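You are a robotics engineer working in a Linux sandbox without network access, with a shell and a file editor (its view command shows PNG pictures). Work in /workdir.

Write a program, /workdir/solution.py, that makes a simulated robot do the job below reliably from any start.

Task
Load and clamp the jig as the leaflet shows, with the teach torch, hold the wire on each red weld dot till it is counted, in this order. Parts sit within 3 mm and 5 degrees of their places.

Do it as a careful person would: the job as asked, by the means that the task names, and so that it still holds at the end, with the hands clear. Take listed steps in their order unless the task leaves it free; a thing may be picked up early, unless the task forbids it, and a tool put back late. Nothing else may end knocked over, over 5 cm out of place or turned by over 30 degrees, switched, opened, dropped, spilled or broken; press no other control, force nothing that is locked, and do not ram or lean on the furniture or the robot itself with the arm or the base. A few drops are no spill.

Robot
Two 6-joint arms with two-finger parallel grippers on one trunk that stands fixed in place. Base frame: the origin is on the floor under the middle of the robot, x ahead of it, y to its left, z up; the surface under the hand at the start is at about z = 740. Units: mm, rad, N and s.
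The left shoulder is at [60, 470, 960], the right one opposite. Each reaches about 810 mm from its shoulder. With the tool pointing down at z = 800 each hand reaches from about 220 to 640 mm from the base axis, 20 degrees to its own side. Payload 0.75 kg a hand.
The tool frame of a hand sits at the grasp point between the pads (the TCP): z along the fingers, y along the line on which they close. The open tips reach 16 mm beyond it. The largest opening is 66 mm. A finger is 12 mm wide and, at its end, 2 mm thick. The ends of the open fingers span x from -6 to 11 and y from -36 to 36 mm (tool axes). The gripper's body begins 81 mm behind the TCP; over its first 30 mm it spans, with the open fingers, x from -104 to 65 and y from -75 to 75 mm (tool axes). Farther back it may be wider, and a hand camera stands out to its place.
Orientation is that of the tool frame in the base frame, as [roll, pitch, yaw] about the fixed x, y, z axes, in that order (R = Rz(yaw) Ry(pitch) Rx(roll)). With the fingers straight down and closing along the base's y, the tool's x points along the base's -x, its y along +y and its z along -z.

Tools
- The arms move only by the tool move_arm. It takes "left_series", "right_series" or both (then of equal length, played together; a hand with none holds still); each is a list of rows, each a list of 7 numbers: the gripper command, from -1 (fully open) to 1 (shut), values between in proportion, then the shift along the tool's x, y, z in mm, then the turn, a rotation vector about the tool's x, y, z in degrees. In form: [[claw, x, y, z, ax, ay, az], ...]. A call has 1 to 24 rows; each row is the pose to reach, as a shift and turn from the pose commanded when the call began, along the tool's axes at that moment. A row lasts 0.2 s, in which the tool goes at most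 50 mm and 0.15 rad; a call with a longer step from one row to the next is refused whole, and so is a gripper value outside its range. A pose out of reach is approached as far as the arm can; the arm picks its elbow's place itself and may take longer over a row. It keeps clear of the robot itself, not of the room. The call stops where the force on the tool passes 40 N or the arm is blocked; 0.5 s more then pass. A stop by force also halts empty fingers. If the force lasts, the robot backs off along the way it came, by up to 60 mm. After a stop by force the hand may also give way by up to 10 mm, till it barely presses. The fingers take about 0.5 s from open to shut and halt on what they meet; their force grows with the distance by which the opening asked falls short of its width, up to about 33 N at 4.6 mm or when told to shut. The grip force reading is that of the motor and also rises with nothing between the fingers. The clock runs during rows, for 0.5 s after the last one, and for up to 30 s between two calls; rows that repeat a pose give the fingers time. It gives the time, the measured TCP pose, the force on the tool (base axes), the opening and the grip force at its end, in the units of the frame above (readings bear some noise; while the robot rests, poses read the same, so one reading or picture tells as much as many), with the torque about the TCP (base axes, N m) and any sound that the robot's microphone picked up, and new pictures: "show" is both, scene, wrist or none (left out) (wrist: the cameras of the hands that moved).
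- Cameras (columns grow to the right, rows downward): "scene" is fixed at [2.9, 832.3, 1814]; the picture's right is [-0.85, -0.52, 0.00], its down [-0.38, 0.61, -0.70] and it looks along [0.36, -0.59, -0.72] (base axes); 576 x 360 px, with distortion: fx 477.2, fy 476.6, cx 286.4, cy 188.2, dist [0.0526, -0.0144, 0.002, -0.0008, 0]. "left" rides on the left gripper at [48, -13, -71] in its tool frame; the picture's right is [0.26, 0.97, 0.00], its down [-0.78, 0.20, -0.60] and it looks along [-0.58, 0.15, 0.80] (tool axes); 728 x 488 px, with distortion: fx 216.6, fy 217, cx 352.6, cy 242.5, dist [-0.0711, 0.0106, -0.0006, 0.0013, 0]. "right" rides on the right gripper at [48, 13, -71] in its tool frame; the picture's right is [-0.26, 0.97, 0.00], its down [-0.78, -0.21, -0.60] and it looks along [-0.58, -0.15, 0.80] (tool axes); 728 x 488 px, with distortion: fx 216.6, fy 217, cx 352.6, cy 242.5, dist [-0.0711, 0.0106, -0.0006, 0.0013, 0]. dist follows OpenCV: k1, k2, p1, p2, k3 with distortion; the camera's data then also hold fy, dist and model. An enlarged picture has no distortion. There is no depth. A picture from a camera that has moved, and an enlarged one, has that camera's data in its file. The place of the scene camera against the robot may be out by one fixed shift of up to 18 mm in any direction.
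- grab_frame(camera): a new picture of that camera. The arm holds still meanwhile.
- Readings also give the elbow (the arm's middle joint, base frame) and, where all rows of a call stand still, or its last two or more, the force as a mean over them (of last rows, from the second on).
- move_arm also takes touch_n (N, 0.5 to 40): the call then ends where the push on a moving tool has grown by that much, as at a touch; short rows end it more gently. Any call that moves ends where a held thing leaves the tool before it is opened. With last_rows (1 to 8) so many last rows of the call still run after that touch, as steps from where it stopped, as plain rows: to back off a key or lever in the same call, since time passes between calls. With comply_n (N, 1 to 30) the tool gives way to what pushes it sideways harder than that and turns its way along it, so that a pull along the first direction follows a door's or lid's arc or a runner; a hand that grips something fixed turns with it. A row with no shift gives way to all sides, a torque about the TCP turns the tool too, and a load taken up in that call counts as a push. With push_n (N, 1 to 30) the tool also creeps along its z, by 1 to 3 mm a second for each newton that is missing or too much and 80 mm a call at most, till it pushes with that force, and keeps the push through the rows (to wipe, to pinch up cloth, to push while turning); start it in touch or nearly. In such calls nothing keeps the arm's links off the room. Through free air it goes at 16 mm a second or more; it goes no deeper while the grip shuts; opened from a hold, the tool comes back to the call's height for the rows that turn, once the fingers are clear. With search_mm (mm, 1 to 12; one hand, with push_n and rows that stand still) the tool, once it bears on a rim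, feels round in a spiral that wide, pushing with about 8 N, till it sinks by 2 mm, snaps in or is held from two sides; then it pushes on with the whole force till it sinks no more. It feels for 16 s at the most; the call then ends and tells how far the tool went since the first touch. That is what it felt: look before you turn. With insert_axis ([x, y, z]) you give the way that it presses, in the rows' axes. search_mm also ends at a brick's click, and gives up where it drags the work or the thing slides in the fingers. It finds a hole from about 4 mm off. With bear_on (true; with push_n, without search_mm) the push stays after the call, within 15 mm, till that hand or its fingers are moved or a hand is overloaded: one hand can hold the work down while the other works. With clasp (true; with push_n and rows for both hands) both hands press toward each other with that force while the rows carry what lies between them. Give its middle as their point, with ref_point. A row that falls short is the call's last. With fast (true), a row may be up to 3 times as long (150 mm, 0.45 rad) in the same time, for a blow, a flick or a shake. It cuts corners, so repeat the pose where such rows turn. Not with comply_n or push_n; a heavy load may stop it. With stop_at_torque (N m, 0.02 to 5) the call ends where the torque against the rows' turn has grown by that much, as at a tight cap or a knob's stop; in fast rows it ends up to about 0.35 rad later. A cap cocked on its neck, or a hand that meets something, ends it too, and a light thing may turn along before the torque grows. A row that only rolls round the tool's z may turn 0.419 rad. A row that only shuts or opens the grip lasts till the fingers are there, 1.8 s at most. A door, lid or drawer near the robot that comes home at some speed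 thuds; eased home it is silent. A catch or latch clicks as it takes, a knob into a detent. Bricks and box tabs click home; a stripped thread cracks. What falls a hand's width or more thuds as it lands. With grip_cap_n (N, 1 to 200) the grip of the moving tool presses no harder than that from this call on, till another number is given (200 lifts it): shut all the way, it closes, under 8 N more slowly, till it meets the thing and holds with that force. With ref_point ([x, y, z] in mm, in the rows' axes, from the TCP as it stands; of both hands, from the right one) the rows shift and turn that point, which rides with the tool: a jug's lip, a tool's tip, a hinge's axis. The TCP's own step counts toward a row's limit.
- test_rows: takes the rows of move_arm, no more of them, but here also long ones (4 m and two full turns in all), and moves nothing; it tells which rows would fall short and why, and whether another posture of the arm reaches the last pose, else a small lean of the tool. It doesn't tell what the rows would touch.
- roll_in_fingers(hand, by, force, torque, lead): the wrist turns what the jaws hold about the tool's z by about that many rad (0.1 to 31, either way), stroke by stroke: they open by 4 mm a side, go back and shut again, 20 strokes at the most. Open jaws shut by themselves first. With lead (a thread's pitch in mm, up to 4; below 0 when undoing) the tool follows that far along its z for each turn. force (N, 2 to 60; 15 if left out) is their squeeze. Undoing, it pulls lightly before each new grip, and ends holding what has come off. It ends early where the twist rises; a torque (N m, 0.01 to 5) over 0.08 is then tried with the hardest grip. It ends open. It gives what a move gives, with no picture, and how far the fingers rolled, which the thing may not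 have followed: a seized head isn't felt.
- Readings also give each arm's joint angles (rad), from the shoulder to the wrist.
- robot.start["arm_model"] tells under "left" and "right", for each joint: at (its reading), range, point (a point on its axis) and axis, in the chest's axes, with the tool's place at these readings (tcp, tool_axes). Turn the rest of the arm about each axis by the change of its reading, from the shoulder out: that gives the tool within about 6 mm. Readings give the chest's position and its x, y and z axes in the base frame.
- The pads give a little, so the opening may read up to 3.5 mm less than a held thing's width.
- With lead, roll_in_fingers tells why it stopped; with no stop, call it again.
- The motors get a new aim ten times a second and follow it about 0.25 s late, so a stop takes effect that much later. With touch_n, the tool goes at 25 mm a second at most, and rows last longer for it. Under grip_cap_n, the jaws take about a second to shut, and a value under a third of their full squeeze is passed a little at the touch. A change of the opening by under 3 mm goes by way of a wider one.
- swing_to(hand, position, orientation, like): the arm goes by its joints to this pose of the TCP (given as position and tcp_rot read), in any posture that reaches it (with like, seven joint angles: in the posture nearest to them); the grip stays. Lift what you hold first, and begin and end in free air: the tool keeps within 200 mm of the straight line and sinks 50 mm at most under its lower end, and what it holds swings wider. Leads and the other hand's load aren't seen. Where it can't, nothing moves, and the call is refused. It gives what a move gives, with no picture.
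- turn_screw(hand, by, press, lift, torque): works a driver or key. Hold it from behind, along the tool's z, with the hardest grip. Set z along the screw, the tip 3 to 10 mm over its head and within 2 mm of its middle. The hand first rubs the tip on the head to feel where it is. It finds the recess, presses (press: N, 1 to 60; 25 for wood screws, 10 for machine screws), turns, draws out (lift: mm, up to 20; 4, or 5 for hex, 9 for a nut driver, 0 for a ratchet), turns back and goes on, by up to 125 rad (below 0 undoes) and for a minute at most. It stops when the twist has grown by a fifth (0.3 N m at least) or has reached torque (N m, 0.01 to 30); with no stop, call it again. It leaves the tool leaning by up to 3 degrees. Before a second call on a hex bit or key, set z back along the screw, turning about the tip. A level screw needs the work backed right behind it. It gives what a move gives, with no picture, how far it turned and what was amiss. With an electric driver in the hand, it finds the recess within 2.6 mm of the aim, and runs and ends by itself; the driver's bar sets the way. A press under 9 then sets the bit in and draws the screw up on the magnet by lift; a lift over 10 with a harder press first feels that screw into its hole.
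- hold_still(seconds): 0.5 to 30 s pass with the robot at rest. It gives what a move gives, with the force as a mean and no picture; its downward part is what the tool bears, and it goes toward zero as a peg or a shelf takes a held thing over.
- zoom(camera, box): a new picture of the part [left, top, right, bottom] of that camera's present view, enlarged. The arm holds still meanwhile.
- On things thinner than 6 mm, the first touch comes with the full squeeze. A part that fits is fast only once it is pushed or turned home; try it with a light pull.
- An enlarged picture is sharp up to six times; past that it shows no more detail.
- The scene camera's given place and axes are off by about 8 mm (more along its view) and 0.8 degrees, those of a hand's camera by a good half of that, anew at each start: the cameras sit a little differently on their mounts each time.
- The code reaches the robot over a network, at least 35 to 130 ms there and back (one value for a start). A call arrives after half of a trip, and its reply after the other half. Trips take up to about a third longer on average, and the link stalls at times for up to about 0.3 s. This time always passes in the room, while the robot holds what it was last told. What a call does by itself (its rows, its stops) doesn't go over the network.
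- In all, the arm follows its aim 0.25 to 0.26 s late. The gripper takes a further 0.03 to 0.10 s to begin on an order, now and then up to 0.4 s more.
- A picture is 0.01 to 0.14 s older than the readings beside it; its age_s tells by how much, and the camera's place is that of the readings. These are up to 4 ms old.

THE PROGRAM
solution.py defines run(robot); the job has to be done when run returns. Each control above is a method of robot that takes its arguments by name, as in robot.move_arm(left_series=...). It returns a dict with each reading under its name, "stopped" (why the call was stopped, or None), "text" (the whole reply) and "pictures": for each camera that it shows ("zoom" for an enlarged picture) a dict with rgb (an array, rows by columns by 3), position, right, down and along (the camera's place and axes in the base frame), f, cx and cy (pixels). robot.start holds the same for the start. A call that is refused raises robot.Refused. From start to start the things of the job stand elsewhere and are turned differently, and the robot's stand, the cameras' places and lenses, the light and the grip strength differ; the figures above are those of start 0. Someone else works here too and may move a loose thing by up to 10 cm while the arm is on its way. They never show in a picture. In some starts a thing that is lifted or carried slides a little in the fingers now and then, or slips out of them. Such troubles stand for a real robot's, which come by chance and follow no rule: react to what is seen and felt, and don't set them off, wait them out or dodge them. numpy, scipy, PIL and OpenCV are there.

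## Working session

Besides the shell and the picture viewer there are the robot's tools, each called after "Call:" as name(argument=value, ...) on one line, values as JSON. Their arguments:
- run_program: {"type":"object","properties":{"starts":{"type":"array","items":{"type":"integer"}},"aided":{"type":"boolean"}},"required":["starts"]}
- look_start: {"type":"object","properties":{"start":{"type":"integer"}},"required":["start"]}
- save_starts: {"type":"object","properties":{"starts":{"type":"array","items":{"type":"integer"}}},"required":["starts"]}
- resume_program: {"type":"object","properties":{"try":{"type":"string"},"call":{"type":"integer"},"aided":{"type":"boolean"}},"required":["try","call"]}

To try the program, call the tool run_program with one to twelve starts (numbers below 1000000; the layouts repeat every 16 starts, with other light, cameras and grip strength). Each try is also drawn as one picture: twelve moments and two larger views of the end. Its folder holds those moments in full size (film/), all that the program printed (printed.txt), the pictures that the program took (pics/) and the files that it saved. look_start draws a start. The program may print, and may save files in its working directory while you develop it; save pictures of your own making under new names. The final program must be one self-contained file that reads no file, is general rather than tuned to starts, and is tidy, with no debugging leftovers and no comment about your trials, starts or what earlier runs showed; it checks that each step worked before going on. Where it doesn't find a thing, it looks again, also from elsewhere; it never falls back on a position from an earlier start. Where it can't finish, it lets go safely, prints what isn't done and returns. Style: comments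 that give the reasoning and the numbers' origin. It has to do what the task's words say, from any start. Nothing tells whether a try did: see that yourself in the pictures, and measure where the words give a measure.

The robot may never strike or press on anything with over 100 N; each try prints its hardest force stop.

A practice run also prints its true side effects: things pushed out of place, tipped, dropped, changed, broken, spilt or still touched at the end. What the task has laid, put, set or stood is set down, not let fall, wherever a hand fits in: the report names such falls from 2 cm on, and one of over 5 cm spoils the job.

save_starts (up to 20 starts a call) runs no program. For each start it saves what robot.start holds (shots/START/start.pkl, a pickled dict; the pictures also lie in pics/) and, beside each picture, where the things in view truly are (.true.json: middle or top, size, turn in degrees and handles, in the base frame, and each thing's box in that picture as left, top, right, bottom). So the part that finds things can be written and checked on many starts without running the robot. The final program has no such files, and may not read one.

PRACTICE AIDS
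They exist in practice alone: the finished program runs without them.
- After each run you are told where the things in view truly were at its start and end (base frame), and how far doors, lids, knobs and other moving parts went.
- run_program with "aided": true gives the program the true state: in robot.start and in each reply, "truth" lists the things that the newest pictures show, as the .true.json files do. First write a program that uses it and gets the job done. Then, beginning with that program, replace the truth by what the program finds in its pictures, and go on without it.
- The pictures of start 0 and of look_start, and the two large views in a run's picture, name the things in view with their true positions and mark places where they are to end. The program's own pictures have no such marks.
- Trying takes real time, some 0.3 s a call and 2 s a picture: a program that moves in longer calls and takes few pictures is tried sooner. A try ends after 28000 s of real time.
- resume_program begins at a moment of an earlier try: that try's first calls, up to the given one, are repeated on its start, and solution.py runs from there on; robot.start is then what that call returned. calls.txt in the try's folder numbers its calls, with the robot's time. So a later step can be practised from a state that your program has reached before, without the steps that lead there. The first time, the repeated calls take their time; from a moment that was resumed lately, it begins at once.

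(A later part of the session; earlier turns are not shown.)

```bash
cd /workdir; cat src/p5*.py src/p6*.py
```

```text
# ------------------------------------------------------------------ an arm

class Trouble(Exception):
    """A step that did not work, and what was seen or felt."""


# The links as robot.start['arm_model'] gives them: waist, shoulder, elbow, roll, pitch, roll.
SHOULDERS = {'left': shift(60, 470, 960), 'right': shift(60, -470, 960)}
LINKS = [(shift(), 'z'), (shift(), 'y'), (shift(59.55, 0, 300), 'y'),
         (shift(z=200), 'z'), (shift(z=100), 'y'), (shift(z=199.7), 'z')]
# Rough masses (kg) and their places on links 1 to 5: only the shape of the sag matters.
MASSES = [(0.8, (20, 0, 200)), (0.32, (0, 0, 105)), (0.41, (0, 0, 51)), (0.12, (0, 0, 50)),
          (0.6, (-15, 0, -105))]
# Within the joints' ranges. The shoulder gets no farther than 66.5 degrees, near a straight elbow
# friction reads as a crash, and near a straight wrist the two rolls spin.
LOWEST = np.array([-120, -60, 33, -150, 8, -171.0])
HIGHEST = np.array([120, 66.5, 150, 150, 122, 171.0])
# How far each joint rests from its command after moving backward (first row) and forward.
FRICTION = np.array([[0.12, 2.4, 0.6, 0.1, 0.1, 0.0], [-0.1, 0.25, 0.1, -0.1, -0.1, -0.2]])
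FULL_SQUEEZE = 200  # N: as a cap on the grip, this lifts it
# What may be wrong in the readings, as standard deviations: the shoulder's pose, the joints' zeros,
# their sag per N m, their gain per radian, the tool's pose, and a rest that holds only nearby.
ERRORS = np.array([[15, 15, 6, 0.4, 0.4, 0.1], [1, 1.2, 1.2, 2, 1.5, 3.5], [0.01, 0.2, 0.3, 1, 0.8, 2],
                   [0.2, 0.8, 0.4, 0.3, 0.3, 0.1], [1, 1, 1, 0.3, 0.3, 0.3],
                   [0.5, 0.5, 0.5, 0.12, 0.12, 0.1]])


def link_poses(q):
    turns = [link @ turn(axis, q[..., k]) for k, (link, axis) in enumerate(LINKS)]
    return list(itertools.accumulate(turns, np.matmul))


def joint_angles(T):
    """The inverse of link_poses, elbow up. Out of reach, the arm points toward the pose."""
    wrist = T[..., :3, 3] - 199.7 * T[..., :3, 2]
    upper, crank = np.hypot(59.55, 300), np.degrees(np.arctan2(59.55, 300))
    bend = np.arccos(np.clip((length(wrist) ** 2 - upper ** 2 - 300 ** 2) / (600 * upper), -1,
                             np.cos(np.radians(LOWEST[2] - 7 - crank))))
    waist, elbow = heading(wrist), np.degrees(bend) + crank
    shoulder = tilt(unit(wrist)) - crank - np.degrees(np.arctan2(np.sin(bend), upper / 300 + np.cos(bend)))
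    rest = turn('y', -shoulder - elbow) @ turn('z', -waist) @ T
    return np.stack([waist, shoulder, elbow, heading(rest[..., 2]), tilt(rest[..., 2]),
                     heading(rest[..., 2, :2] * (-1, 1))], -1)


def within_range(q):
    return ((q >= LOWEST) & (q <= HIGHEST)).all(-1)


def subdivide(corners, pace=1.0):
    """Joint angles, one set a row, along straight legs: about 30 mm or 7 degrees a row."""
    path = []
    for a, b in zip(corners, corners[1:]):
        n = int(np.max(abs(b - a) / (3.5, 3, 4, 7, 6, 7)) / pace) + 1
        path += [a + (b - a) * k / n for k in range(1, n + 1)]
    return path


class Arm:
    """One arm, moved by its joints in the jig's frame and calibrated by a Kalman filter."""

    def __init__(self, robot, name):
        self.robot, self.name = robot, name
        self.shoulder = SHOULDERS[name]  # in the jig's frame, once the jig is found
        self.errors, self.spread = np.zeros(ERRORS.size), sigmas(*ERRORS.ravel())
        self.held, self.grip = None, None  # the thing in the hand, and the tool's pose in its frame
        self.read(robot.start)
        self.opening = min(self.gap, 66)
        self.aim, self.goal = self.q, self.q  # the command, and where it was to bring the joints
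        self.lag = FRICTION.copy()
        self.mount = self.find_mount(View(robot.start['pictures'][name]))

    def take_command(self):
        """Rows count from the commanded pose, which no reading gives: so command a known one."""
        self.aim = self.goal = self.q
        try:
            self.read(self.robot.swing_to(hand=self.name, position=self.reply[self.name + '_position'],
                                          orientation=self.reply[self.name + '_tcp_rot'],
                                          like=self.reply[self.name + '_joint angles']))
        except self.robot.Refused:
            self.aim = self.q - FRICTION.mean(0)
        self.lag = FRICTION.copy()

    def read(self, reply):
        self.reply, self.gap = reply, reply[self.name + '_opening']
        self.reading = shift(*reply[self.name + '_position'])
        self.reading[:3, :3] = Rotation.from_euler('xyz', reply[self.name + '_tcp_rot']).as_matrix()
        # The pose reads finer than the joints do.
        self.q = joint_angles(inverse(SHOULDERS[self.name]) @ self.reading)

    def find_mount(self, view):
        """The camera's pose on the tool, from where the fingers show in its picture."""
        view.pose = inverse(self.reading) @ view.pose
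        fingers = finger_pair(FINGER_END, self.gap)
        outline = outline_of(fingers)
        fit = match(view, outline[outline[:, 0, 2] > -20], fingers, [], view.pose,
                    sigmas(3.5, 3.5, 5, 0.5, 0.5, 0.5))
        return view.pose @ inverse(to_pose(fit.step))

    def joint_errors(self, q, errors):
        _, zero, sag, gain, _, _ = errors.reshape(6, 6)
        links, torques, moment, weight = link_poses(q), np.zeros(q.shape), 0, 0
        for k in range(5, 0, -1):
            mass, place = MASSES[k - 1]
            moment, weight = moment + mass * links[k][..., :3, :] @ (*place, 1), weight + mass
            lever = moment - weight * links[k][..., :3, 3]
            axis = links[k][..., :3, 'xyz'.index(LINKS[k][1])]
            torques[..., k] = (np.cross(lever, (0, 0, -0.00981)) * axis).sum(-1)
        return zero + sag * torques + gain * np.radians(q - (0, 25, 75, 0, 60, 0))

    def pose_at(self, q, errors=None):
        errors = self.errors if errors is None else errors
        tool = link_poses(q + self.joint_errors(q, errors))[-1]
        return self.shoulder @ to_pose(errors[:6]) @ tool @ to_pose(errors[24:30] + errors[30:])

    def joints_for(self, pose):
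        errors = self.errors
        q = joint_angles(inverse(self.shoulder @ to_pose(errors[:6])) @ pose
                         @ inverse(to_pose(errors[24:30] + errors[30:])))
        return q - self.joint_errors(q - errors[6:12], errors)

    @property
    def pose(self):
        return self.pose_at(self.q)

    def place_camera(self, view):
        view.pose = self.pose @ self.mount
        view.hand = moved(finger_pair(FINGER, self.gap) + HAND_BODY[:1], self.pose)

    def calibrate(self, view, others):
        """Give a hand picture its true pose, and learn the arm's errors from it."""
        self.place_camera(view)
        hiding = others + (moved(self.held.kind.solids, self.load_pose) if self.held else [])
        expected = inverse(view.pose)

        def linearised(errors):
            steps = np.array([to_step(expected @ self.pose_at(self.q, errors + nudge) @ self.mount)
                              for nudge in np.eye(len(errors) + 1, len(errors)) * 0.01])
            return steps[-1], (steps[:-1] - steps[-1]).T * 100

        _, slope = linearised(self.errors)
        fit = locate_camera(view, hiding, slope @ self.spread @ slope.T + sigmas(1, 1, 1, 0.2, 0.2, 0.2))
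        if fit:
            # Neighbouring edge samples err alike, so a picture is trusted to 0.2 mm at best.
            noise = inverse(fit.information + sigmas(*[0.02] * 6)) * 3 + sigmas(0.2, 0.2, 0.2, 0.04, 0.04, 0.04)
            errors = self.errors
            for _ in range(3):
                step, slope = linearised(errors)
                gain = self.spread @ slope.T @ inverse(slope @ self.spread @ slope.T + noise)
                errors = self.errors + gain @ (fit.step - step + slope @ (errors - self.errors))
            self.errors, self.spread = errors, self.spread - gain @ slope @ self.spread
            self.spread = (self.spread + self.spread.T) / 2
        self.place_camera(view)
        return fit

    def forget_nearby(self, travel):
        """The error that holds only nearby fades over some 25 degrees of joint travel."""
        kept = np.r_[np.ones(30), np.full(6, np.exp(-travel / 25))]
        self.errors = self.errors * kept
        self.spread = self.spread * np.outer(kept, kept) + np.diag((1 - kept ** 2) * ERRORS.ravel() ** 2)

    def send(self, aims, **options):
        """Command these joint angles, a row each. False if the robot stopped short."""
        aims = list(aims)
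        while aims:
            start, steps = inverse(link_poses(self.aim)[-1]), [np.zeros(6)]
            # A rotation vector turns over at 180 degrees, so a call ends well before that.
            while aims and len(steps) <= 24 and length(steps[-1][3:]) < 120:
                step = to_step(start @ link_poses(aims[0])[-1])
                if (length((step - steps[-1]).reshape(2, 3)) < (48, 8.3)).all():
                    steps.append(step)
                    self.aim = aims.pop(0)
                else:
                    aims.insert(0, (self.aim + aims[0]) / 2)
            before, rows = self.q, np.insert(steps[1:], 0, 1 - self.opening / 33, axis=1).tolist()
            self.read(self.robot.move_arm(**{self.name + '_series': rows}, **({} if aims else options)))
            self.forget_nearby(length(self.q - before))
            stopped = self.reply['stopped'] or ''
            if stopped:
                self.aim = self.goal = self.q  # after a stop the command is the measured pose
            if self.held and ('left the tool' in stopped or self.gap < 4):
                raise Trouble('the %s slipped out of the fingers' % self.let_go().kind.name)
            if stopped:
                return False
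        return True

    def follow(self, path, free=True):
        """Bring the joints along a path, each commanded as far beyond it as friction holds it back.

        `free` says that nothing is in touch, so that any lag is the joints' own and can be learnt.
        """
        aims, aim, way = [], self.aim, np.full(6, -1)
        for q in path:
            moving = abs(q - self.goal) > 0.04
            way = np.where(moving, q > self.goal, way)
            aim = np.where(moving, q - self.lag[way, range(6)], aim)
            self.goal = np.where(moving, q, self.goal)
            aims.append(np.clip(aim, LOWEST - (3, 3, 7, 3, 4, 3), HIGHEST + (3, 0, 3, 3, 3, 3)))
        if not self.send(aims + aims[-1:]):
            return False
        for k in np.flatnonzero((way >= 0) & free):
            lag = self.lag[way[k], k] + 0.7 * (self.q[k] - self.goal[k])
            self.lag[way[k], k] = np.clip(lag, FRICTION[way[k], k] - 1.8, FRICTION[way[k], k] + 1.8)
        return True

    def line(self, start, end, pace):
        """Joint angles along a straight move of the tool, `pace` mm a row."""
        step = to_step(inverse(start) @ end)
        n = int(max(length(step[:3]), 3 * length(step[3:])) / pace) + 1
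        return list(self.joints_for(np.array([start @ to_pose(step * k / n) for k in range(1, n + 1)])))

    def slide(self, pose, pace=8.0, free=True):
        self.goal = self.q
        return self.follow(self.line(self.pose, pose, pace), free)

    def miss(self, pose, points=(FINGER_TIPS,)):
        """How far these points of the tool are from where a pose has them, in plan and upward."""
        misses = carry(self.pose, points) - carry(pose, points)
        return np.array([length(misses[:, :2]).max(), max(misses[:, 2], key=abs)])

    def reach(self, pose, tolerances, points=(FINGER_TIPS,)):
        """Move straight to a pose, and nudge the joints till the miss is within these tolerances.

        The joints stick and slip by a millimetre or two, so it is a matter of trying again.
        """
        def misses(wrist):
            return carry(self.pose_at(np.r_[self.q[:3], wrist]), points) - carry(pose, points)

        self.slide(pose)
        for tries in range(8):
            if (abs(self.miss(pose, points)) < np.multiply(tolerances, 1 + tries / 7)).all():
                return
            target, self.goal = self.joints_for(pose), self.q
            # The wrist sticks least, so it makes up for what the other joints lack, if that is little.
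            wrist = least_squares(lambda wrist: np.r_[misses(wrist)[:, :2].ravel(), (wrist - target[3:]) / 3], target[3:]).x
            if abs(wrist - target[3:]).max() < 1.3 and abs(misses(wrist)[:, 2]).max() < 0.8 * tolerances[1]:
                target = np.r_[self.q[:3], wrist]
            off = abs(target - self.q) > (0.06, 0.15, 0.15, 0.1, 0.08, 0.2)
            self.follow(subdivide([self.q, np.where(off, target, self.q)], 0.3))
        if (abs(self.miss(pose, points)) > np.add(tolerances, 3)).any():
            raise Trouble('the %s hand does not get to where it is sent' % self.name)

    def open(self, opening, squeeze=FULL_SQUEEZE):
        """Set the fingers and wait till they are there, or have halted on something."""
        self.opening = float(np.clip(opening, 0, 66))
        for _ in range(4):
            before = self.gap
            self.send([self.aim] * (3 if squeeze == FULL_SQUEEZE else 7), grip_cap_n=squeeze)
            if abs(self.gap - self.opening) < 1.5 or abs(self.gap - before) < 0.5:
                return

    @property
    def load_pose(self):
        return self.pose @ inverse(self.grip)

    def take(self, thing, pose):
        """Take a thing that was at this pose to be in the hand, whose fingers have centred it."""
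        grip = inverse(pose) @ self.pose
        axis = np.eye(3)[2 if thing.kind in PEGS else 0]
        self.held, self.grip = thing, grip @ shift(y=carry(inverse(grip), carry(grip, FINGER_TIPS) * axis)[1])

    def let_go(self):
        """Take the held thing to be no longer in the hand."""
        thing, self.held = self.held, None
        thing.put(levelled(thing.kind, self.load_pose))
        return thing


# ------------------------------------------------------------------ planning

def hold(along, height, lean, deep=0.0, skew=0.0):
    """The tool's pose, leaning about y and skewed about itself, its tips `deep` beyond (along, 0, height)."""
    return shift(along, 0, height) @ turn('y', 180 + lean) @ turn('z', skew) @ shift(z=deep) @ shift(*-FINGER_TIPS)


def holds_of(kind):
    """The ways to hold a kind of part: the tool's poses in its frame, its widths there, their costs."""
    leans = np.array([0, 10, 20, 28, 35, 42, 48, 55])
    if kind in BARS:
        offsets = range(-75, 76, 15) if kind is RAIL else (-25, -10, 0, 10, 25)
        roll, along, lean = combinations((0, 90, 180, 270), offsets, np.union1d(leans, -leans))
        return turn('x', roll) @ hold(along, -3, lean), np.full(len(lean), 25), (along / 25) ** 2
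    # By the head from any side; by the stem where a fallen peg's head is hemmed in.
    head, stem = kind.solids
    ways = [(max(7, head.high[2] / 2), lean, 2 * head.high[0], 0) for lean in (*leans, 65, 80, 95, 110)]
    ways += [(head.high[2] - 3.5, lean, 2 * head.high[0], 3) for lean in leans[3:]]  # for more reach
    ways += [(height, lean, 2 * stem.high[0], 2) for height in (-13, stem.low[2] + 7) for lean in (80, 95, 110, 130)]
    height, lean, width, cost = np.r_[ways, np.array(ways[1:]) * (1, -1, 1, 1)].T
    return hold(0, height, lean, 3.5), width, cost


def makeshift_holds(arms, kind, pose, obstacles):
    """The six best of the shallow and skewed holds on a peg at this pose: by its head, or end to end."""
    lean, skew = combinations(range(-130, 131, 5), (-30, -15, 0, 15, 30))
    spin, slope, askew, flip = combinations((0, 4, 8), (90, 98), (-15, 0, 15), (-90, 90))
    holds = np.r_[hold(0, kind.high[2] / 2, lean, 1.2, skew),
                  turn('z', spin) @ hold(0, (kind.low[2] + kind.high[2]) / 2, slope, 0, askew + flip)]
    widths = np.r_[20 * np.cos(np.radians(skew)) + 12 * np.sin(np.radians(abs(skew))),
                   kind.high[2] - kind.low[2] + abs(askew) / 8]
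    awkward = np.r_[3 + abs(skew) / 10, 6 + abs(askew) / 5]
    tools = pose @ kind.spins @ holds[:, None]
    costs = np.min([reach_cost(arm, tools) for arm in arms], 0) + awkward[:, None]
    for h, s in np.argwhere(np.isfinite(costs)):
        costs[h, s] += crowding(tools[h, s], widths[h] + 8, obstacles)
    best = np.argsort(costs.min(1))[:6]
    return holds[best], widths[best], awkward[best]


def strain(q):
    """What a posture costs: nothing in mid-range, much near the limits, where moves get rough."""
    margins = np.minimum(q - LOWEST, HIGHEST - q)
    cost = 7 * (np.maximum(1 - margins / (20, 8, 25, 30, 28, 15), 0) ** 2).sum(-1)
    return np.where((margins > (1, 1, 1, 3, 2, 3)).all(-1), cost, np.inf)


def reach_cost(arm, tools, lift=60):
    """What it costs an arm to grip or let go at these poses, and to lift straight up from them.

    The fingers have to close about level, and the less they lean the better.
    """
    lean = tilt(-tools[..., :3, 2])
    costs = np.where((abs(tools[..., 2, 1]) < 0.6) & (lean < 58),
                     (lean / 42) ** 2 + 10 * tools[..., 2, 1] ** 2, np.inf)
    fit = np.isfinite(costs)
    low, high = arm.joints_for(tools[fit]), arm.joints_for(shift(z=lift) @ tools[fit])
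    costs[fit] += np.maximum(strain(low), strain(high)) + (abs(high - low).max(-1) / 25) ** 4
    return costs


def hand_gap(pose, opening, obstacles):
    """The hand's room at a pose. Its body is modelled more roughly than its fingers."""
    return clearance(moved(finger_pair(FINGER, opening), pose), obstacles,
                     clearance(moved(HAND_BODY, pose), obstacles) - 3)


def crowding(pose, opening, obstacles):
    """What the things around cost the hand, which comes and goes straight from above."""
    gap = hand_gap(pose, opening, obstacles)
    return 12 / (gap + 1.5) - 12 / 18.5 if gap > 0.5 else np.inf


def free_spots(kind, rests, obstacles):
    """Poses in which a part can be left on the bench, and a cost for each one's lack of room."""
    obstacles = [solid for solid in obstacles if solid is not BENCH_TOP]
    # Only the strip in front of the jig is in easy reach of both hands, so it is searched more finely.
    places = shift(*np.c_[combinations(range(-195, -140, 15), range(-255, 256, 15)),
                          combinations(range(-165, 200, 36), range(-300, 460, 36))], TABLE)
    spots, gaps = [], []
    for rest in rests:
        yaws = range(0, 360, 30) if rest is not kind.rests[0] else range(0, 180, 30) if kind in BARS else [0]
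        frames, corners = (places[:, None] @ turn('z', yaws)).reshape(-1, 4, 4), carry(rest, kind.corners)
        column = box(*zip(corners.min(0)[:2], corners.max(0)[:2]), (2, 140), spacing=12)
        edge = BENCH_TOP.low[0] + (12 if kind in PEGS else 4)  # a peg may roll
        spots += list(frames @ rest)
        gaps += [clearance([there], obstacles, min(25, there.low[0] - edge)) for there in map(column.moved, frames)]
    spots, gaps = np.array(spots), np.array(gaps)
    return spots[gaps > 8], 30 / gaps[gaps > 8]


class Move:
    """One carry: the arm, its grip on the part, and the part's poses before and after."""

    def __init__(self, part, arm, grip, width, source, target, in_jig, cost):
        self.part, self.arm, self.grip, self.width = part, arm, grip, width
        self.source, self.target, self.in_jig, self.cost = source, target, in_jig, cost


def plan_move(arms, part, slots, obstacles):
    """The next carry on a part's way to the first of these slots, or None if there is no way.

    With no slots, the way ends anywhere on the bench. A bar that no hand reaches squarely is
    gripped as if it lay rolled a little, for so it will once the fingers have shut.
    """
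    def easy(plan):
        tool = plan.source @ plan.grip
        return plan.arm.held or reach_cost(plan.arm, tool[None]) + crowding(tool, plan.width + 8, obstacles) < 7

    kind, holds, plans = part.kind, holds_of(part.kind), []
    sunk = max(0, TABLE - min(solid.low[2] for solid in part.solids))
    for roll in (0, 10, -10, 18, -18, 26, -26) if kind in BARS else [0]:
        pose = shift(z=sunk + abs(roll) / 8) @ part.pose @ turn('x', roll)
        plans += plans_from(pose, *holds, arms, part, slots, obstacles)
        if any(map(easy, plans)):
            break
    else:
        if kind in PEGS:
            holds = map(np.concatenate, zip(holds, makeshift_holds(arms, kind, pose, obstacles)))
            plans += plans_from(pose, *holds, arms, part, slots, obstacles)
    return min(plans, key=lambda plan: plan.cost, default=None)


def plans_from(pose, holds, widths, awkward, arms, part, slots, obstacles):
    """The first carries of the best ways with one carry, two, and so on till one way is cheap.

    A way may lead over free spots or the other slots, where the part changes hands or grips. Costs
    are first those of reach alone; those of crowding, which take long to find, are added for the
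    best way until that has them all.
    """
    kind = part.kind
    holder = [a for a, arm in enumerate(arms) if arm.held is part]
    for a in holder:
        holds, widths, awkward = np.r_[[arms[a].grip], holds], np.r_[arms[a].gap + 1, widths], np.r_[0, awkward]
    # A peg is let go just over its seat, so that the fingertips stay off the frame.
    poses = np.array([pose] + [shift(z=3 * (kind in PEGS)) @ slot for slot in slots])

    def reach_costs(poses):
        return np.array([[reach_cost(arm, pose @ kind.spins @ holds[:, None]) + awkward[:, None] / 2
                          for arm in arms] for pose in poses], np.float32)

    def cheapest(carries, tolls, goals):
        least = costs.min(-1)
        while True:
            to_go, choices = np.where(goals, tolls, np.inf), []
            for _ in range(carries):
                onward = least + to_go[:, None, None]
                totals = (least + onward.min(0)).reshape(len(poses), -1)
                choices.insert(0, (totals, onward.argmin(0)))
                to_go = totals.min(1) + tolls
            if np.isinf(totals[0].min()):
                return None
            at, grasps = 0, []
            for options, ends in choices:
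                way = np.unravel_index(options[at].argmin(), ends.shape)
                grasps += [(end, *way, costs[end][way].argmin()) for end in (at, ends[way])]
                at = ends[way]
            if known.issuperset(grasps):
                (_, a, h, s), (at, _, _, t) = grasps[:2]
                return Move(part, arms[a], holds[h], widths[h], pose @ kind.spins[s],
                            poses[at] @ kind.spins[t], at <= len(slots), totals[0].min())
            at, a, h, s = grasp = min(set(grasps) - known)
            opening = widths[h] + (5 if 0 < at <= len(slots) else 8)
            costs[grasp] += crowding(poses[at] @ kind.spins[s] @ holds[h], opening, obstacles)
            least[at, a, h] = costs[at, a, h].min()
            known.add(grasp)

    costs, known, plans = reach_costs(poses), set(), []
    for a in holder:
        costs[0], costs[0, a, 0, 0], known = np.inf, 0, {(0, a, 0, 0)}
    tolls = np.r_[np.inf, np.where(np.arange(len(slots)), 7, 0)]
    if slots:
        plans.append(cheapest(1, tolls, np.arange(len(poses)) == 1))
    # A fallen peg may be laid down another way round; a rolled bar is righted by standing it on end.
    # A pin is too slender to be stood on its tip.
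    fallen = (pose @ kind.spins)[:, 2, 2].max() < 0.85
    rests = [kind.rests[k] for k in ([1] if kind is PIN else [0] if not fallen else [0, 1] if kind is BUSH else [0, 4])]
    for carries in (2, 3, 4) if slots else (1, 2, 3):
        if np.isinf(costs[0]).all() or any(plan and plan.cost < 12 * carries - 17 for plan in plans):
            break
        if len(poses) == 1 + len(slots):
            spots, cramped = free_spots(kind, rests, obstacles)
            poses, costs = np.r_[poses, spots], np.r_[costs, reach_costs(spots)]
            tolls = np.r_[tolls, 5 + cramped + length(spots[:, :3, 3] - part.place) / 400]  # 5 a carry
        away = (length(poses[:, :3, 3] - part.place) > 60) & ((poses[:, 2, 2] > 0.9) | (kind in PEGS))
        plans.append(cheapest(carries, tolls, np.arange(len(poses)) == 1 if slots else away))
    return list(filter(None, plans))


def plan_drag(arms, part, obstacles):
    """The arm, and its first and last pose, to roll or drag a part sideways under its shut fingertips."""
    k = 2 if part.kind in PEGS else 0
    across = unit(np.cross(part.pose[:3, k], (0, 0, 1)))
    axis = part.place + np.outer(np.linspace(part.kind.low[k], part.kind.high[k], 8)[1:-1], part.pose[:3, k])
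    crests = [column[np.min([solid.distance(column) for solid in part.solids], 0) < 0.5][-1]
              for column in axis[:, None] + np.outer(range(20), (0, 0, 1))]
    aside, lean, roll = combinations((-15, 0, 15), np.r_[0:31:10, 36:52:3], (-30, 0, 30, 150, 180, 210))
    for way in sorted((across, -across), key=lambda way: -clearance(
            moved(part.solids, shift(*25 * way + (0, 0, 30))), obstacles, 30)):
        strokes = []
        nearing = [arm for arm in arms if way @ unit(part.place - arm.shoulder[:3, 3]) < 0.2]
        for arm, crest in itertools.product(nearing, crests):
            tools = shift(*crest) @ turn('z', heading(crest - arm.shoulder[:3, 3]) + aside) @ hold(0, 0, -lean, 0, roll)
            tools = shift(z=5 * np.sin(np.radians(lean)) - 4) @ tools  # the tips' lower corner 4 mm deep
            tools = np.stack([shift(*-4 * way) @ tools, shift(*30 * way) @ tools], 1)
            costs = reach_cost(arm, tools, 30).mean(1)
            for i in np.argsort(costs)[:min(40, np.isfinite(costs).sum())]:
                gap = min(hand_gap(tool, 0, obstacles) for tool in tools[i])
                strokes += [(costs[i] - 2 * min(gap, 5), arm, *tools[i])] * int(gap > -1.5)
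        if strokes:
            return min(strokes, key=lambda stroke: stroke[0])[1:]
    raise Trouble('no hand can get at a %s' % part.kind.name)
```

```bash
cd /workdir; cat src/p7*.py src/p8*.py
```

```text
# ------------------------------------------------------------------ the robot at the bench

PARKED = {'left': np.array([-80.0, -15, 115, 0, 80, 0]), 'right': np.array([80.0, -15, 115, 0, 80, 0])}
STAND = box((-250, 165), (-700, 700), (780, 826), spacing=200)  # under the arms, in the robot's frame
FOREARM = box((-30, 30), (-35, 35), (-200, 100), spacing=25)  # in the frame of the forearm's roll


class Cell:
    """The two arms, and what is known of the things on the bench."""

    def __init__(self, robot):
        self.robot = robot
        self.arms = [Arm(robot, name) for name in SHOULDERS]
        self.levers = [Thing(LEVER, lever_pose(quadrant, LEVER_OPEN)) for quadrant in QUADRANTS]
        self.torch = Thing(TORCH, TORCH_AT_REST)
        self.leaflet = Thing(LEAFLET, shift(245, 205, TABLE))  # give or take 60 mm, till it is seen
        self.stand, self.parts = STAND, []
        self.scene = View(robot.start['pictures']['scene'])

    def loose(self, *but):
        but += tuple(arm.held for arm in self.arms)
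        return [solid for thing in [*self.levers, self.torch, self.leaflet, *self.parts] if thing not in but
                for solid in thing.solids]

    def obstacles(self, *but):
        return [*FIXED, self.stand, *self.loose(*but)]

    def enlarge(self, camera, view, points):
        """A new picture, from where `view` was taken, that these points fill, or with 0.25 mm a pixel."""
        pixels = view.project(points)
        finest = 0.25 * view.focal[0] / carry(inverse(view.pose), points)[:, 2].mean()
        scale = np.clip(max(finest, *np.ptp(pixels, axis=0) / view.size), 1 / 6, 0.9)
        half = view.size * scale / 2
        middle = np.clip((pixels.min(0) + pixels.max(0)) / 2, half, view.size - half)
        reply = self.robot.zoom(camera=camera, box=np.r_[middle - half, middle + half].astype(int).tolist())
        close = View(reply['pictures']['zoom'])
        close.pose, close.hand = view.pose, view.hand
        return close

    def find_jig(self):
        """Draw the arms out of the scene camera's way, and put everything into the jig's frame."""
        for arm in self.arms:
            arm.take_command()
            arm.follow(subdivide([arm.q, np.r_[arm.q[0], PARKED[arm.name][1:]], PARKED[arm.name]]))
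        for _ in range(3):
            self.scene = View(self.robot.grab_frame(camera='scene')['pictures']['scene'])
            given = self.scene.pose
            for jig in jig_guesses(self.scene):
                self.scene.pose = inverse(jig) @ given
                close = self.enlarge('scene', self.scene, box((-170, 170), (-260, 200), (TABLE, 800)).points)
                if locate_camera(close, self.loose(), sigmas(10, 10, 12, 0.8, 0.8, 0.8)):
                    self.scene.pose, self.stand = close.pose, STAND.moved(inverse(jig))
                    for arm in self.arms:
                        arm.shoulder = inverse(jig) @ arm.shoulder
                    self.leaflet.put(measure(self.scene, LEAFLET, self.leaflet.pose, [], self.leaflet.pose,
                                             sigmas(20, 30, 2, 0.3, 0.5, 4)).pose)
                    return
        raise Trouble('the scene camera does not show the jig')

    def route(self, arm, goal):
        """The lowest way over the bench that leaves 18 mm of room, else the roomiest."""
        obstacles = self.obstacles()
        body = hand_solids(arm.opening) + (moved(arm.held.kind.solids, inverse(arm.grip)) if arm.held else [])

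        def room(path):
            path = np.array(path)
            return min(clearance(moved(body, pose) + [FOREARM.moved(arm.shoulder @ forearm)], obstacles)
                       for pose, forearm in zip(arm.pose_at(path), link_poses(path)[3]))

        def climb(q, height):
            pose = arm.pose_at(q)
            rise = max(0, height - min(solid.low[2] for solid in moved(body, pose)))
            inward = unit(arm.shoulder[:2, 3] - pose[:2, 3])
            tops = [np.clip(arm.joints_for(shift(*way * rise, rise) @ pose), LOWEST, HIGHEST)
                    for way in (inward * 0.15, -pose[:2, 2], inward)]
            return max(tops, key=lambda top: min(8, room(subdivide([q, top]))))

        routes = []
        for height in (825, 865, 900, 960, 1040):  # over pins, clamps, the torch and the leaflet
            tops = [climb(arm.q, height), climb(goal, height)]
            routes.append((room(subdivide(tops, 0.7)), -height, [*tops, goal]))
            if routes[-1][0] >= 18:
                break
        gap, _, corners = max(routes)
        if gap < 3:
            raise Trouble('there is no free way for the %s arm' % arm.name)
        return corners

    def travel(self, arm, goal):
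        """Go to these joint angles. Only one arm is over the bench at a time."""
        if goal is not PARKED[arm.name]:
            self.park(*[other for other in self.arms if other is not arm])
        goal = np.clip(goal, LOWEST, HIGHEST)
        # In a stretched arm friction alone can read as 40 N and stop the call: go on more slowly.
        for pace in (1, 0.5, 0.3, 0.3):
            if arm.follow(subdivide([arm.q] + self.route(arm, goal), pace)):
                if abs(arm.q - goal).max() < 3:
                    return
                arm.take_command()  # friction explains no such miss
        raise Trouble('the %s arm does not get through: %s' % (arm.name, arm.reply['stopped']))

    def park(self, *arms):
        for arm in arms:
            if abs(arm.q - PARKED[arm.name]).max() > 6:
                self.travel(arm, PARKED[arm.name])

    def look(self, arm):
        arm.send([arm.aim], show='wrist')
        view = View(arm.reply['pictures'][arm.name])
        arm.calibrate(view, self.loose())
        return view

    def look_at(self, arm, spot, distance=300, side=(0, 0)):
        """Look at a spot from above, or from as far to one side (mm per mm of height) as the arm can."""
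        azimuth, lean, roll = combinations(range(0, 360, 20), range(0, 61, 12), range(0, 360, 30))
        sights = shift(*spot) @ turn('z', azimuth) @ turn('y', 180 + lean) @ turn('z', roll) @ shift(z=-distance)
        # The middle of the camera's free view, over the fingertips, is 20 degrees off the tool's z.
        tools = sights @ turn('y', 20) @ shift(*-arm.mount[:3, 3])
        joints = arm.joints_for(tools)
        costs = strain(joints) + 6 * length(sights[:, :3, 2] + unit(np.r_[side, 1])) + length(joints - arm.q) / 200
        arm.opening = arm.opening if arm.held else 66
        for i in np.argsort(costs)[:np.isfinite(costs).sum()]:
            if hand_gap(tools[i], 66, self.obstacles()) > 15:
                self.travel(arm, joints[i])
                break
        return self.look(arm)

    def nearest_arm(self, place):
        return min(self.arms, key=lambda arm: length(arm.shoulder[:2, 3] - place[:2]))

    def close_up(self, arm, view, kind, pose):
        return self.enlarge(arm.name, view, carry(pose, kind.corners + 15 * np.sign(kind.corners)))

    def missing(self, kind):
        return sum(slot[0] is kind for slot in SLOTS) > sum(part.kind is kind for part in self.parts)

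    def spot_parts(self, arm, view, thorough):
        """Add the missing parts that a picture suggests and an enlarged one bears out."""
        closes = []
        for group in ([RAIL], [PLAIN, MARKED], [PIN], [BUSH]):
            find = bar_suspects if group[0] in BARS else peg_suspects
            for ends in find(view, group[0], self.loose()) if any(map(self.missing, group)) else []:
                kinds, beneath = list(filter(self.missing, group)), view.on_level([view.project(ends.mean(0))], TABLE + 8)
                if not kinds or not view.shows(beneath, [solid for part in self.parts for solid in part.solids]).all():
                    continue
                around = np.concatenate([circle(8) * 36 + end for end in ends])
                if not any(close.frames(around).all() for close in closes):
                    closes.append(self.enlarge(arm.name, view, around))
                close = next((close for close in closes if close.frames(around).all()), closes[-1])
                part = identify(close, kinds, ends, self.obstacles(), thorough)
                if part and clearance(part.solids, self.obstacles()) > -5:
                    self.parts.append(part)

    def survey(self, kinds, looks, near=None):
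        """Look over the bench, first near a given place, till no part of these kinds is missing."""
        spots = [(0, -330), (0, 330), (160, -160), (-150, -150), (0, 0), (150, 100), (0, -480), (-150, 200), (0, 520)]
        if near is not None:
            spots = sorted([near[:2], *spots], key=lambda spot: length(near[:2] - spot))
        sides = [(0, 0), (-0.6, 0.3), (0.2, -0.6), (0.2, 0.6)]
        for (i, spot), (j, side) in sorted(itertools.product(enumerate(spots), enumerate(sides)),
                                           key=lambda way: way[0][0] + way[1][0] * (6 if near is None else 1.5))[:looks]:
            if any(map(self.missing, kinds)):
                arm = self.nearest_arm(spot)
                self.spot_parts(arm, self.look_at(arm, (*spot, PLATE), 230 if j else 300, side), j or near is not None)


# ------------------------------------------------------------------ loading the jig

# How far over its seat a part's lowest point is level with what it has to get into.
ENTRY = {RAIL: 14, MARKED: 25, PLAIN: 25, PIN: 37, BUSH: 24}


def examine(cell, arm, part, in_slot=False):
    """Measure a part from close by, or forget it if it is not about where it was."""
    view, kind, before = cell.look(arm), part.kind, part.pose
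    close = cell.close_up(arm, view, kind, before)
    yaws = (0, -8, 8) if kind in PEGS and before[2, 2] < 0.9 else [0]
    fit = best_fit(close, kind, shift(*part.place) @ turn('z', yaws) @ shift(*-part.place) @ before, cell.obstacles(part))
    cell.parts = [other for other in cell.parts if (
        fit.share > SURE - 0.05 if other is part else other.done or not is_gone(view, other, cell.obstacles(other)))]
    if part in cell.parts:
        seen = fit.pose
        if kind in PEGS or not in_slot:
            seen = settled(close, kind, seen, before if in_slot else rested(kind, seen))
        part.put(min(seen @ kind.spins, key=lambda pose: abs(pose - before).sum()))
    cell.spot_parts(arm, view, part not in cell.parts)
    if part not in cell.parts:
        raise Trouble('the %s is not where it was' % kind.name)


def check_grip(cell, arm):
    """Look at the held thing. It can slide along the pads and swing between them; a peg can also twist."""
    kind, view = arm.held.kind, cell.look(arm)
    close, pads = cell.close_up(arm, view, kind, arm.load_pose), arm.pose @ shift(*FINGER_TIPS)

    def fit_near(pose, rough):
        return measure(close, kind, pose, cell.obstacles(), pads, sigmas(2.5, 0.5, 3, 2, 2.5, 1), rough)

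    fit = fit_near(arm.load_pose, False)
    if fit.share < 0.65:
        swing, other = combinations(range(-90, 91, 9), range(-2, 3))
        slips = turn('y', swing) @ (turn('z', 12 * other) if kind in PEGS else shift(x=9 * other))
        ranked = sorted((fit_near(pose, True) for pose in pads @ slips @ inverse(pads) @ arm.load_pose),
                        key=lambda rough: -rough.evidence)
        slipped = max((fit_near(rough.pose, False) for rough in ranked[:3]), key=lambda fine: fine.evidence)
        if slipped.share > fit.share + 0.1:
            fit = slipped
    if fit.share > 0.45:
        arm.grip = inverse(fit.pose) @ arm.pose
    arm.held.put(arm.load_pose)


def roomy_opening(pose, width, obstacles):
    """The opening that leaves the fingers as much room inside as outside, up to 9 mm a side."""
    return max(width + np.arange(5, 19), key=lambda opening: min(
        (opening - width) / 2, clearance(moved(finger_pair(FINGER, opening), pose), obstacles) + 1))


def grasp(arm, pose, width, obstacles, squeeze=FULL_SQUEEZE):
    """Come down round a thing from above, and shut the fingers on it."""
    arm.open(roomy_opening(pose, width, obstacles))
    arm.reach(shift(z=25) @ pose, (1.5, 5))
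    arm.reach(pose, (1, 1.8))
    arm.open(0, squeeze)
    # The pads give by up to 3.5 mm, and a thing held askew is wider.
    if not 0.7 * width < arm.gap < 1.35 * width:
        raise Trouble('the fingers shut to %.0f mm instead of %.0f' % (arm.gap, width))


def rise(arm, height):
    """Straight up; the shoulder's friction swallows some of a first try."""
    top = shift(z=height) @ arm.pose
    for _ in range(3):
        arm.slide(top)
        if arm.miss(top)[1] > -5:
            return


def way_out(part, tool, width, obstacles):
    """The shortest drag after which a part can go straight up: it may lie under a clamp's handle."""
    around = [solid for solid in obstacles if solid is not BENCH_TOP]
    lying = clearance(moved(part.solids, shift(z=3)), around, 2)
    for reach, way in itertools.product((0, 8, 16, 24, 32, 45, 60, 90), circle(8)):
        drag = shift(*way * reach)
        if (all(clearance(moved(part.solids, shift(*way * reach * k / 4 + (0, 0, 3))), around) >= lying - 0.5 for k in range(1, 5))
                and all(clearance(moved(part.solids, shift(z=z) @ drag), around) > (3 if reach else -1) for z in (12, 30, 50))
                and (not reach or hand_gap(drag @ tool, width, around) > 2)):
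            return drag
    return shift()


def hover(cell, arm, tool):
    """Go over a grasp, as low as the wide open hand is free."""
    above = next(pose for pose in shift(z=range(45, 400, 10)) @ tool if hand_gap(pose, 66, cell.obstacles()) > 8)
    arm.opening = 66
    cell.travel(arm, arm.joints_for(above))


def approach(cell, arm, part, tool):
    """Look at a part from over a grasp. Gives how it has moved, or None if that calls for a new plan."""
    planned = part.pose
    hover(cell, arm, tool)
    examine(cell, arm, part)
    return part.pose @ inverse(planned) if distance_between(part.kind, part.pose, planned) < 7 else None


def pick(cell, move):
    """Take a part up, unless it is seen too far from where it was."""
    arm, part = move.arm, move.part
    change = approach(cell, arm, part, move.source @ move.grip)
    if change is None:
        return False
    tool = change @ move.source @ move.grip
    grasp(arm, tool, move.width, cell.obstacles(part))
    arm.take(part, change @ move.source)
    drag = way_out(part, tool, move.width, cell.obstacles())
    if drag[:2, 3].any():
        arm.reach(shift(z=1) @ drag @ tool, (3, 5))
    rise(arm, 45)
    return True


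def draw_out(cell, part):
    """Stroke a part that no hand can get round toward where there is more room, and find it again."""
    arm, first, last = plan_drag(cell.arms, part, cell.obstacles(part))
    change = approach(cell, arm, part, first)
    if change is not None:
        arm.open(0)
        arm.reach(shift(z=10) @ change @ first, (1, 2))
        arm.slide(change @ first, 4, free=False)
        arm.follow(arm.line(change @ first, change @ last, 2.5), free=False)
        rise(arm, 50)
        cell.parts.remove(part)
        cell.survey([part.kind], 8, part.place)


def enter(arm, move, side):
    """Bring a part's lowest points a centimetre into its slot."""
    kind = move.part.kind
    ends = [kind.low * (x, 0, 1) for x in ((-1, 1) if kind in BARS else [0])]
    ends, level = carry(inverse(arm.grip), ends), shift(z=ENTRY[kind] - 3 * (kind in PEGS)) @ move.target
    if kind in (MARKED, PLAIN):
        # A tube has 1 mm of play between the rails, less than the arm can aim. So one end goes in
        # first, well short of its rail, and is pushed against it; then the other end fits.
        edge = shift(side * kind.high[0], move.target[1, 3], FRAME)
        above, *steps = [edge @ shift(side * x, 0, z) @ turn('y', side * pitch) @ inverse(edge) @ level
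                         for x, z, pitch in ((-4, 4, 7), (-4, -6, 7), (3, -6, 7), (3, -11, 0))]
    else:
        above, *steps = shift(z=[4, -10]) @ level
    arm.reach(above @ arm.grip, (0.8, 2.2), ends)
    for step in steps:
        arm.slide(step @ arm.grip, 2.5, free=False)


def put(cell, move, side):
    """Set the held part down and let go. False, with it still in hand, if it does not get there."""
    arm, part, kind = move.arm, move.part, move.part.kind
    entry = ENTRY[kind] * move.in_jig
    cell.travel(arm, arm.joints_for(shift(z=entry + 30) @ move.target @ arm.grip))
    for _ in range(3):
        arm.slide(shift(z=entry + 15) @ move.target @ arm.grip)
        believed = arm.load_pose
        check_grip(cell, arm)
        tool = move.target @ arm.grip
        if np.isinf(reach_cost(arm, tool[None])) or hand_gap(shift(z=3) @ tool, move.width + 3, cell.obstacles()) < -1:
            return False
        if distance_between(kind, believed, arm.load_pose) < 5:
            break
    if move.in_jig:
        enter(arm, move, side)
        check_grip(cell, arm)
        height = part.place[2] - move.target[2, 3]
        if height > entry - 5 - 3 * (kind in PEGS) or distance_between(kind, part.pose, shift(z=height) @ move.target) > 4:
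            rise(arm, entry + 15 - height)
            return False
    else:
        arm.reach(shift(z=6) @ tool, (3, 2))
    tool = move.target @ arm.grip
    arm.slide(shift(z=-2.5) @ tool, 4, free=False)
    arm.let_go()
    arm.open(roomy_opening(tool, move.width, cell.obstacles(part)))
    part.put(shift(z=-3 * (move.in_jig and kind in PEGS)) @ move.target)
    rise(arm, 45)
    return True


def advance(cell, move, slots):
    """Make a carry toward the first of these slots, or to a free spot if there are none."""
    part = move.part
    if not (move.arm.held or pick(cell, move)):
        return
    for tries, side in enumerate((1, -1, 1, -1, 1)):
        if put(cell, move, side):
            if move.in_jig:
                examine(cell, move.arm, part, in_slot=True)
            return
        # After three tries a new grip is the better hope, so the part goes back on the bench.
        move = plan_move(cell.arms, part, slots if tries < 2 else [], cell.obstacles())
        if not move:
            break
    raise Trouble('the %s cannot be set down' % part.kind.name)


def sits(part, slot):
    """The task allows 3 mm. An end that has not dropped home is 5 mm up or more, on a stop's slope."""
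    return length(part.place - slot[:3, 3]) < 2.8 and distance_between(part.kind, part.pose, slot) < 4


def in_the_way(part):
    """Whether a part is where the frame is to lie, or the fingers that lay it."""
    return clearance(part.solids, [box((-70, 70), (-130, 130), (PLATE, 850), spacing=10)]) < 14


def recover(cell):
    """After a trouble: set down what is still held, open the hand and lift it clear."""
    for arm in cell.arms:
        if arm.held:
            lowered = next(shift(z=-z) for z in range(0, 400, 2) if clearance(
                moved(arm.held.kind.solids, shift(z=-z) @ arm.load_pose)
                + moved(hand_solids(arm.gap), shift(z=-z) @ arm.pose), cell.obstacles()) < 1)
            arm.slide(lowered @ arm.pose, 4, free=False)
            arm.let_go()
        if hand_gap(arm.pose, arm.gap, cell.obstacles()) < 10:
            arm.open(max(arm.opening, arm.gap + 8 * (arm.opening == 0)))
            rise(arm, 50)


def next_move(cell, kind, slots):
    """The part to move next, its move if there is one, and the slots that it is bound for."""
    loose = sorted((part for part in cell.parts if not part.done), key=lambda part: length(part.place - slots[0][:3, 3]))
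    wishes = [(part, []) for part in loose if part.kind is not kind and in_the_way(part)]
    wishes = wishes or [(part, slots) for part in loose if part.kind is kind]
    first = wishes[0][0]
    if clearance(first.solids, moved(kind.solids, slots[0])) < 10:
        wishes = wishes[:1]
    wishes += [(part, []) for part in loose if part is not first and clearance(part.solids, first.solids, 30) < 30]
    for part, places in wishes:
        move = plan_move(cell.arms, part, places, cell.obstacles(part))
        if move:
            return part, move, places
    return first, None, []


def fill(cell, kind, slots):
    """Get a part of this kind into the first slot. Each round does one carry, as the pictures call for."""
    trouble = 'it does not come to sit right'
    for _ in range(16):
        if all(part.done for part in cell.parts if part.kind is kind):
            cell.survey([kind], 30)
        spare = [part for part in cell.parts if part.kind is kind and not part.done]
        if not spare:
            raise Trouble('no picture shows the next %s' % kind.name)
        for part in spare:
            if sits(part, slots[0]):
                part.done = True
                part.put(slots[0])
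                return
        part, move, places = next_move(cell, kind, slots)
        try:
            if move:
                advance(cell, move, places)
            else:
                draw_out(cell, part)
        except Trouble as error:
            trouble = error
            print('Trying again: %s.' % error)
            recover(cell)
            cell.parts = [other for other in cell.parts if other is not part]
            cell.survey([part.kind], 8, part.place)
    raise Trouble('a %s is not loaded: %s' % (kind.name, trouble))


def load_jig(cell):
    # A first look at the jig calibrates each arm.
    for arm in cell.arms:
        cell.spot_parts(arm, cell.look_at(arm, (0, 0, PLATE)), False)
    cell.survey(BARS + PEGS, 10)
    for k, (kind, slot) in enumerate(SLOTS):
        # The near rail's slot is a good place for the far rail to change hands.
        fill(cell, kind, [slot] + [pose for other, pose in SLOTS[k + 1:] if other is kind is RAIL])
```

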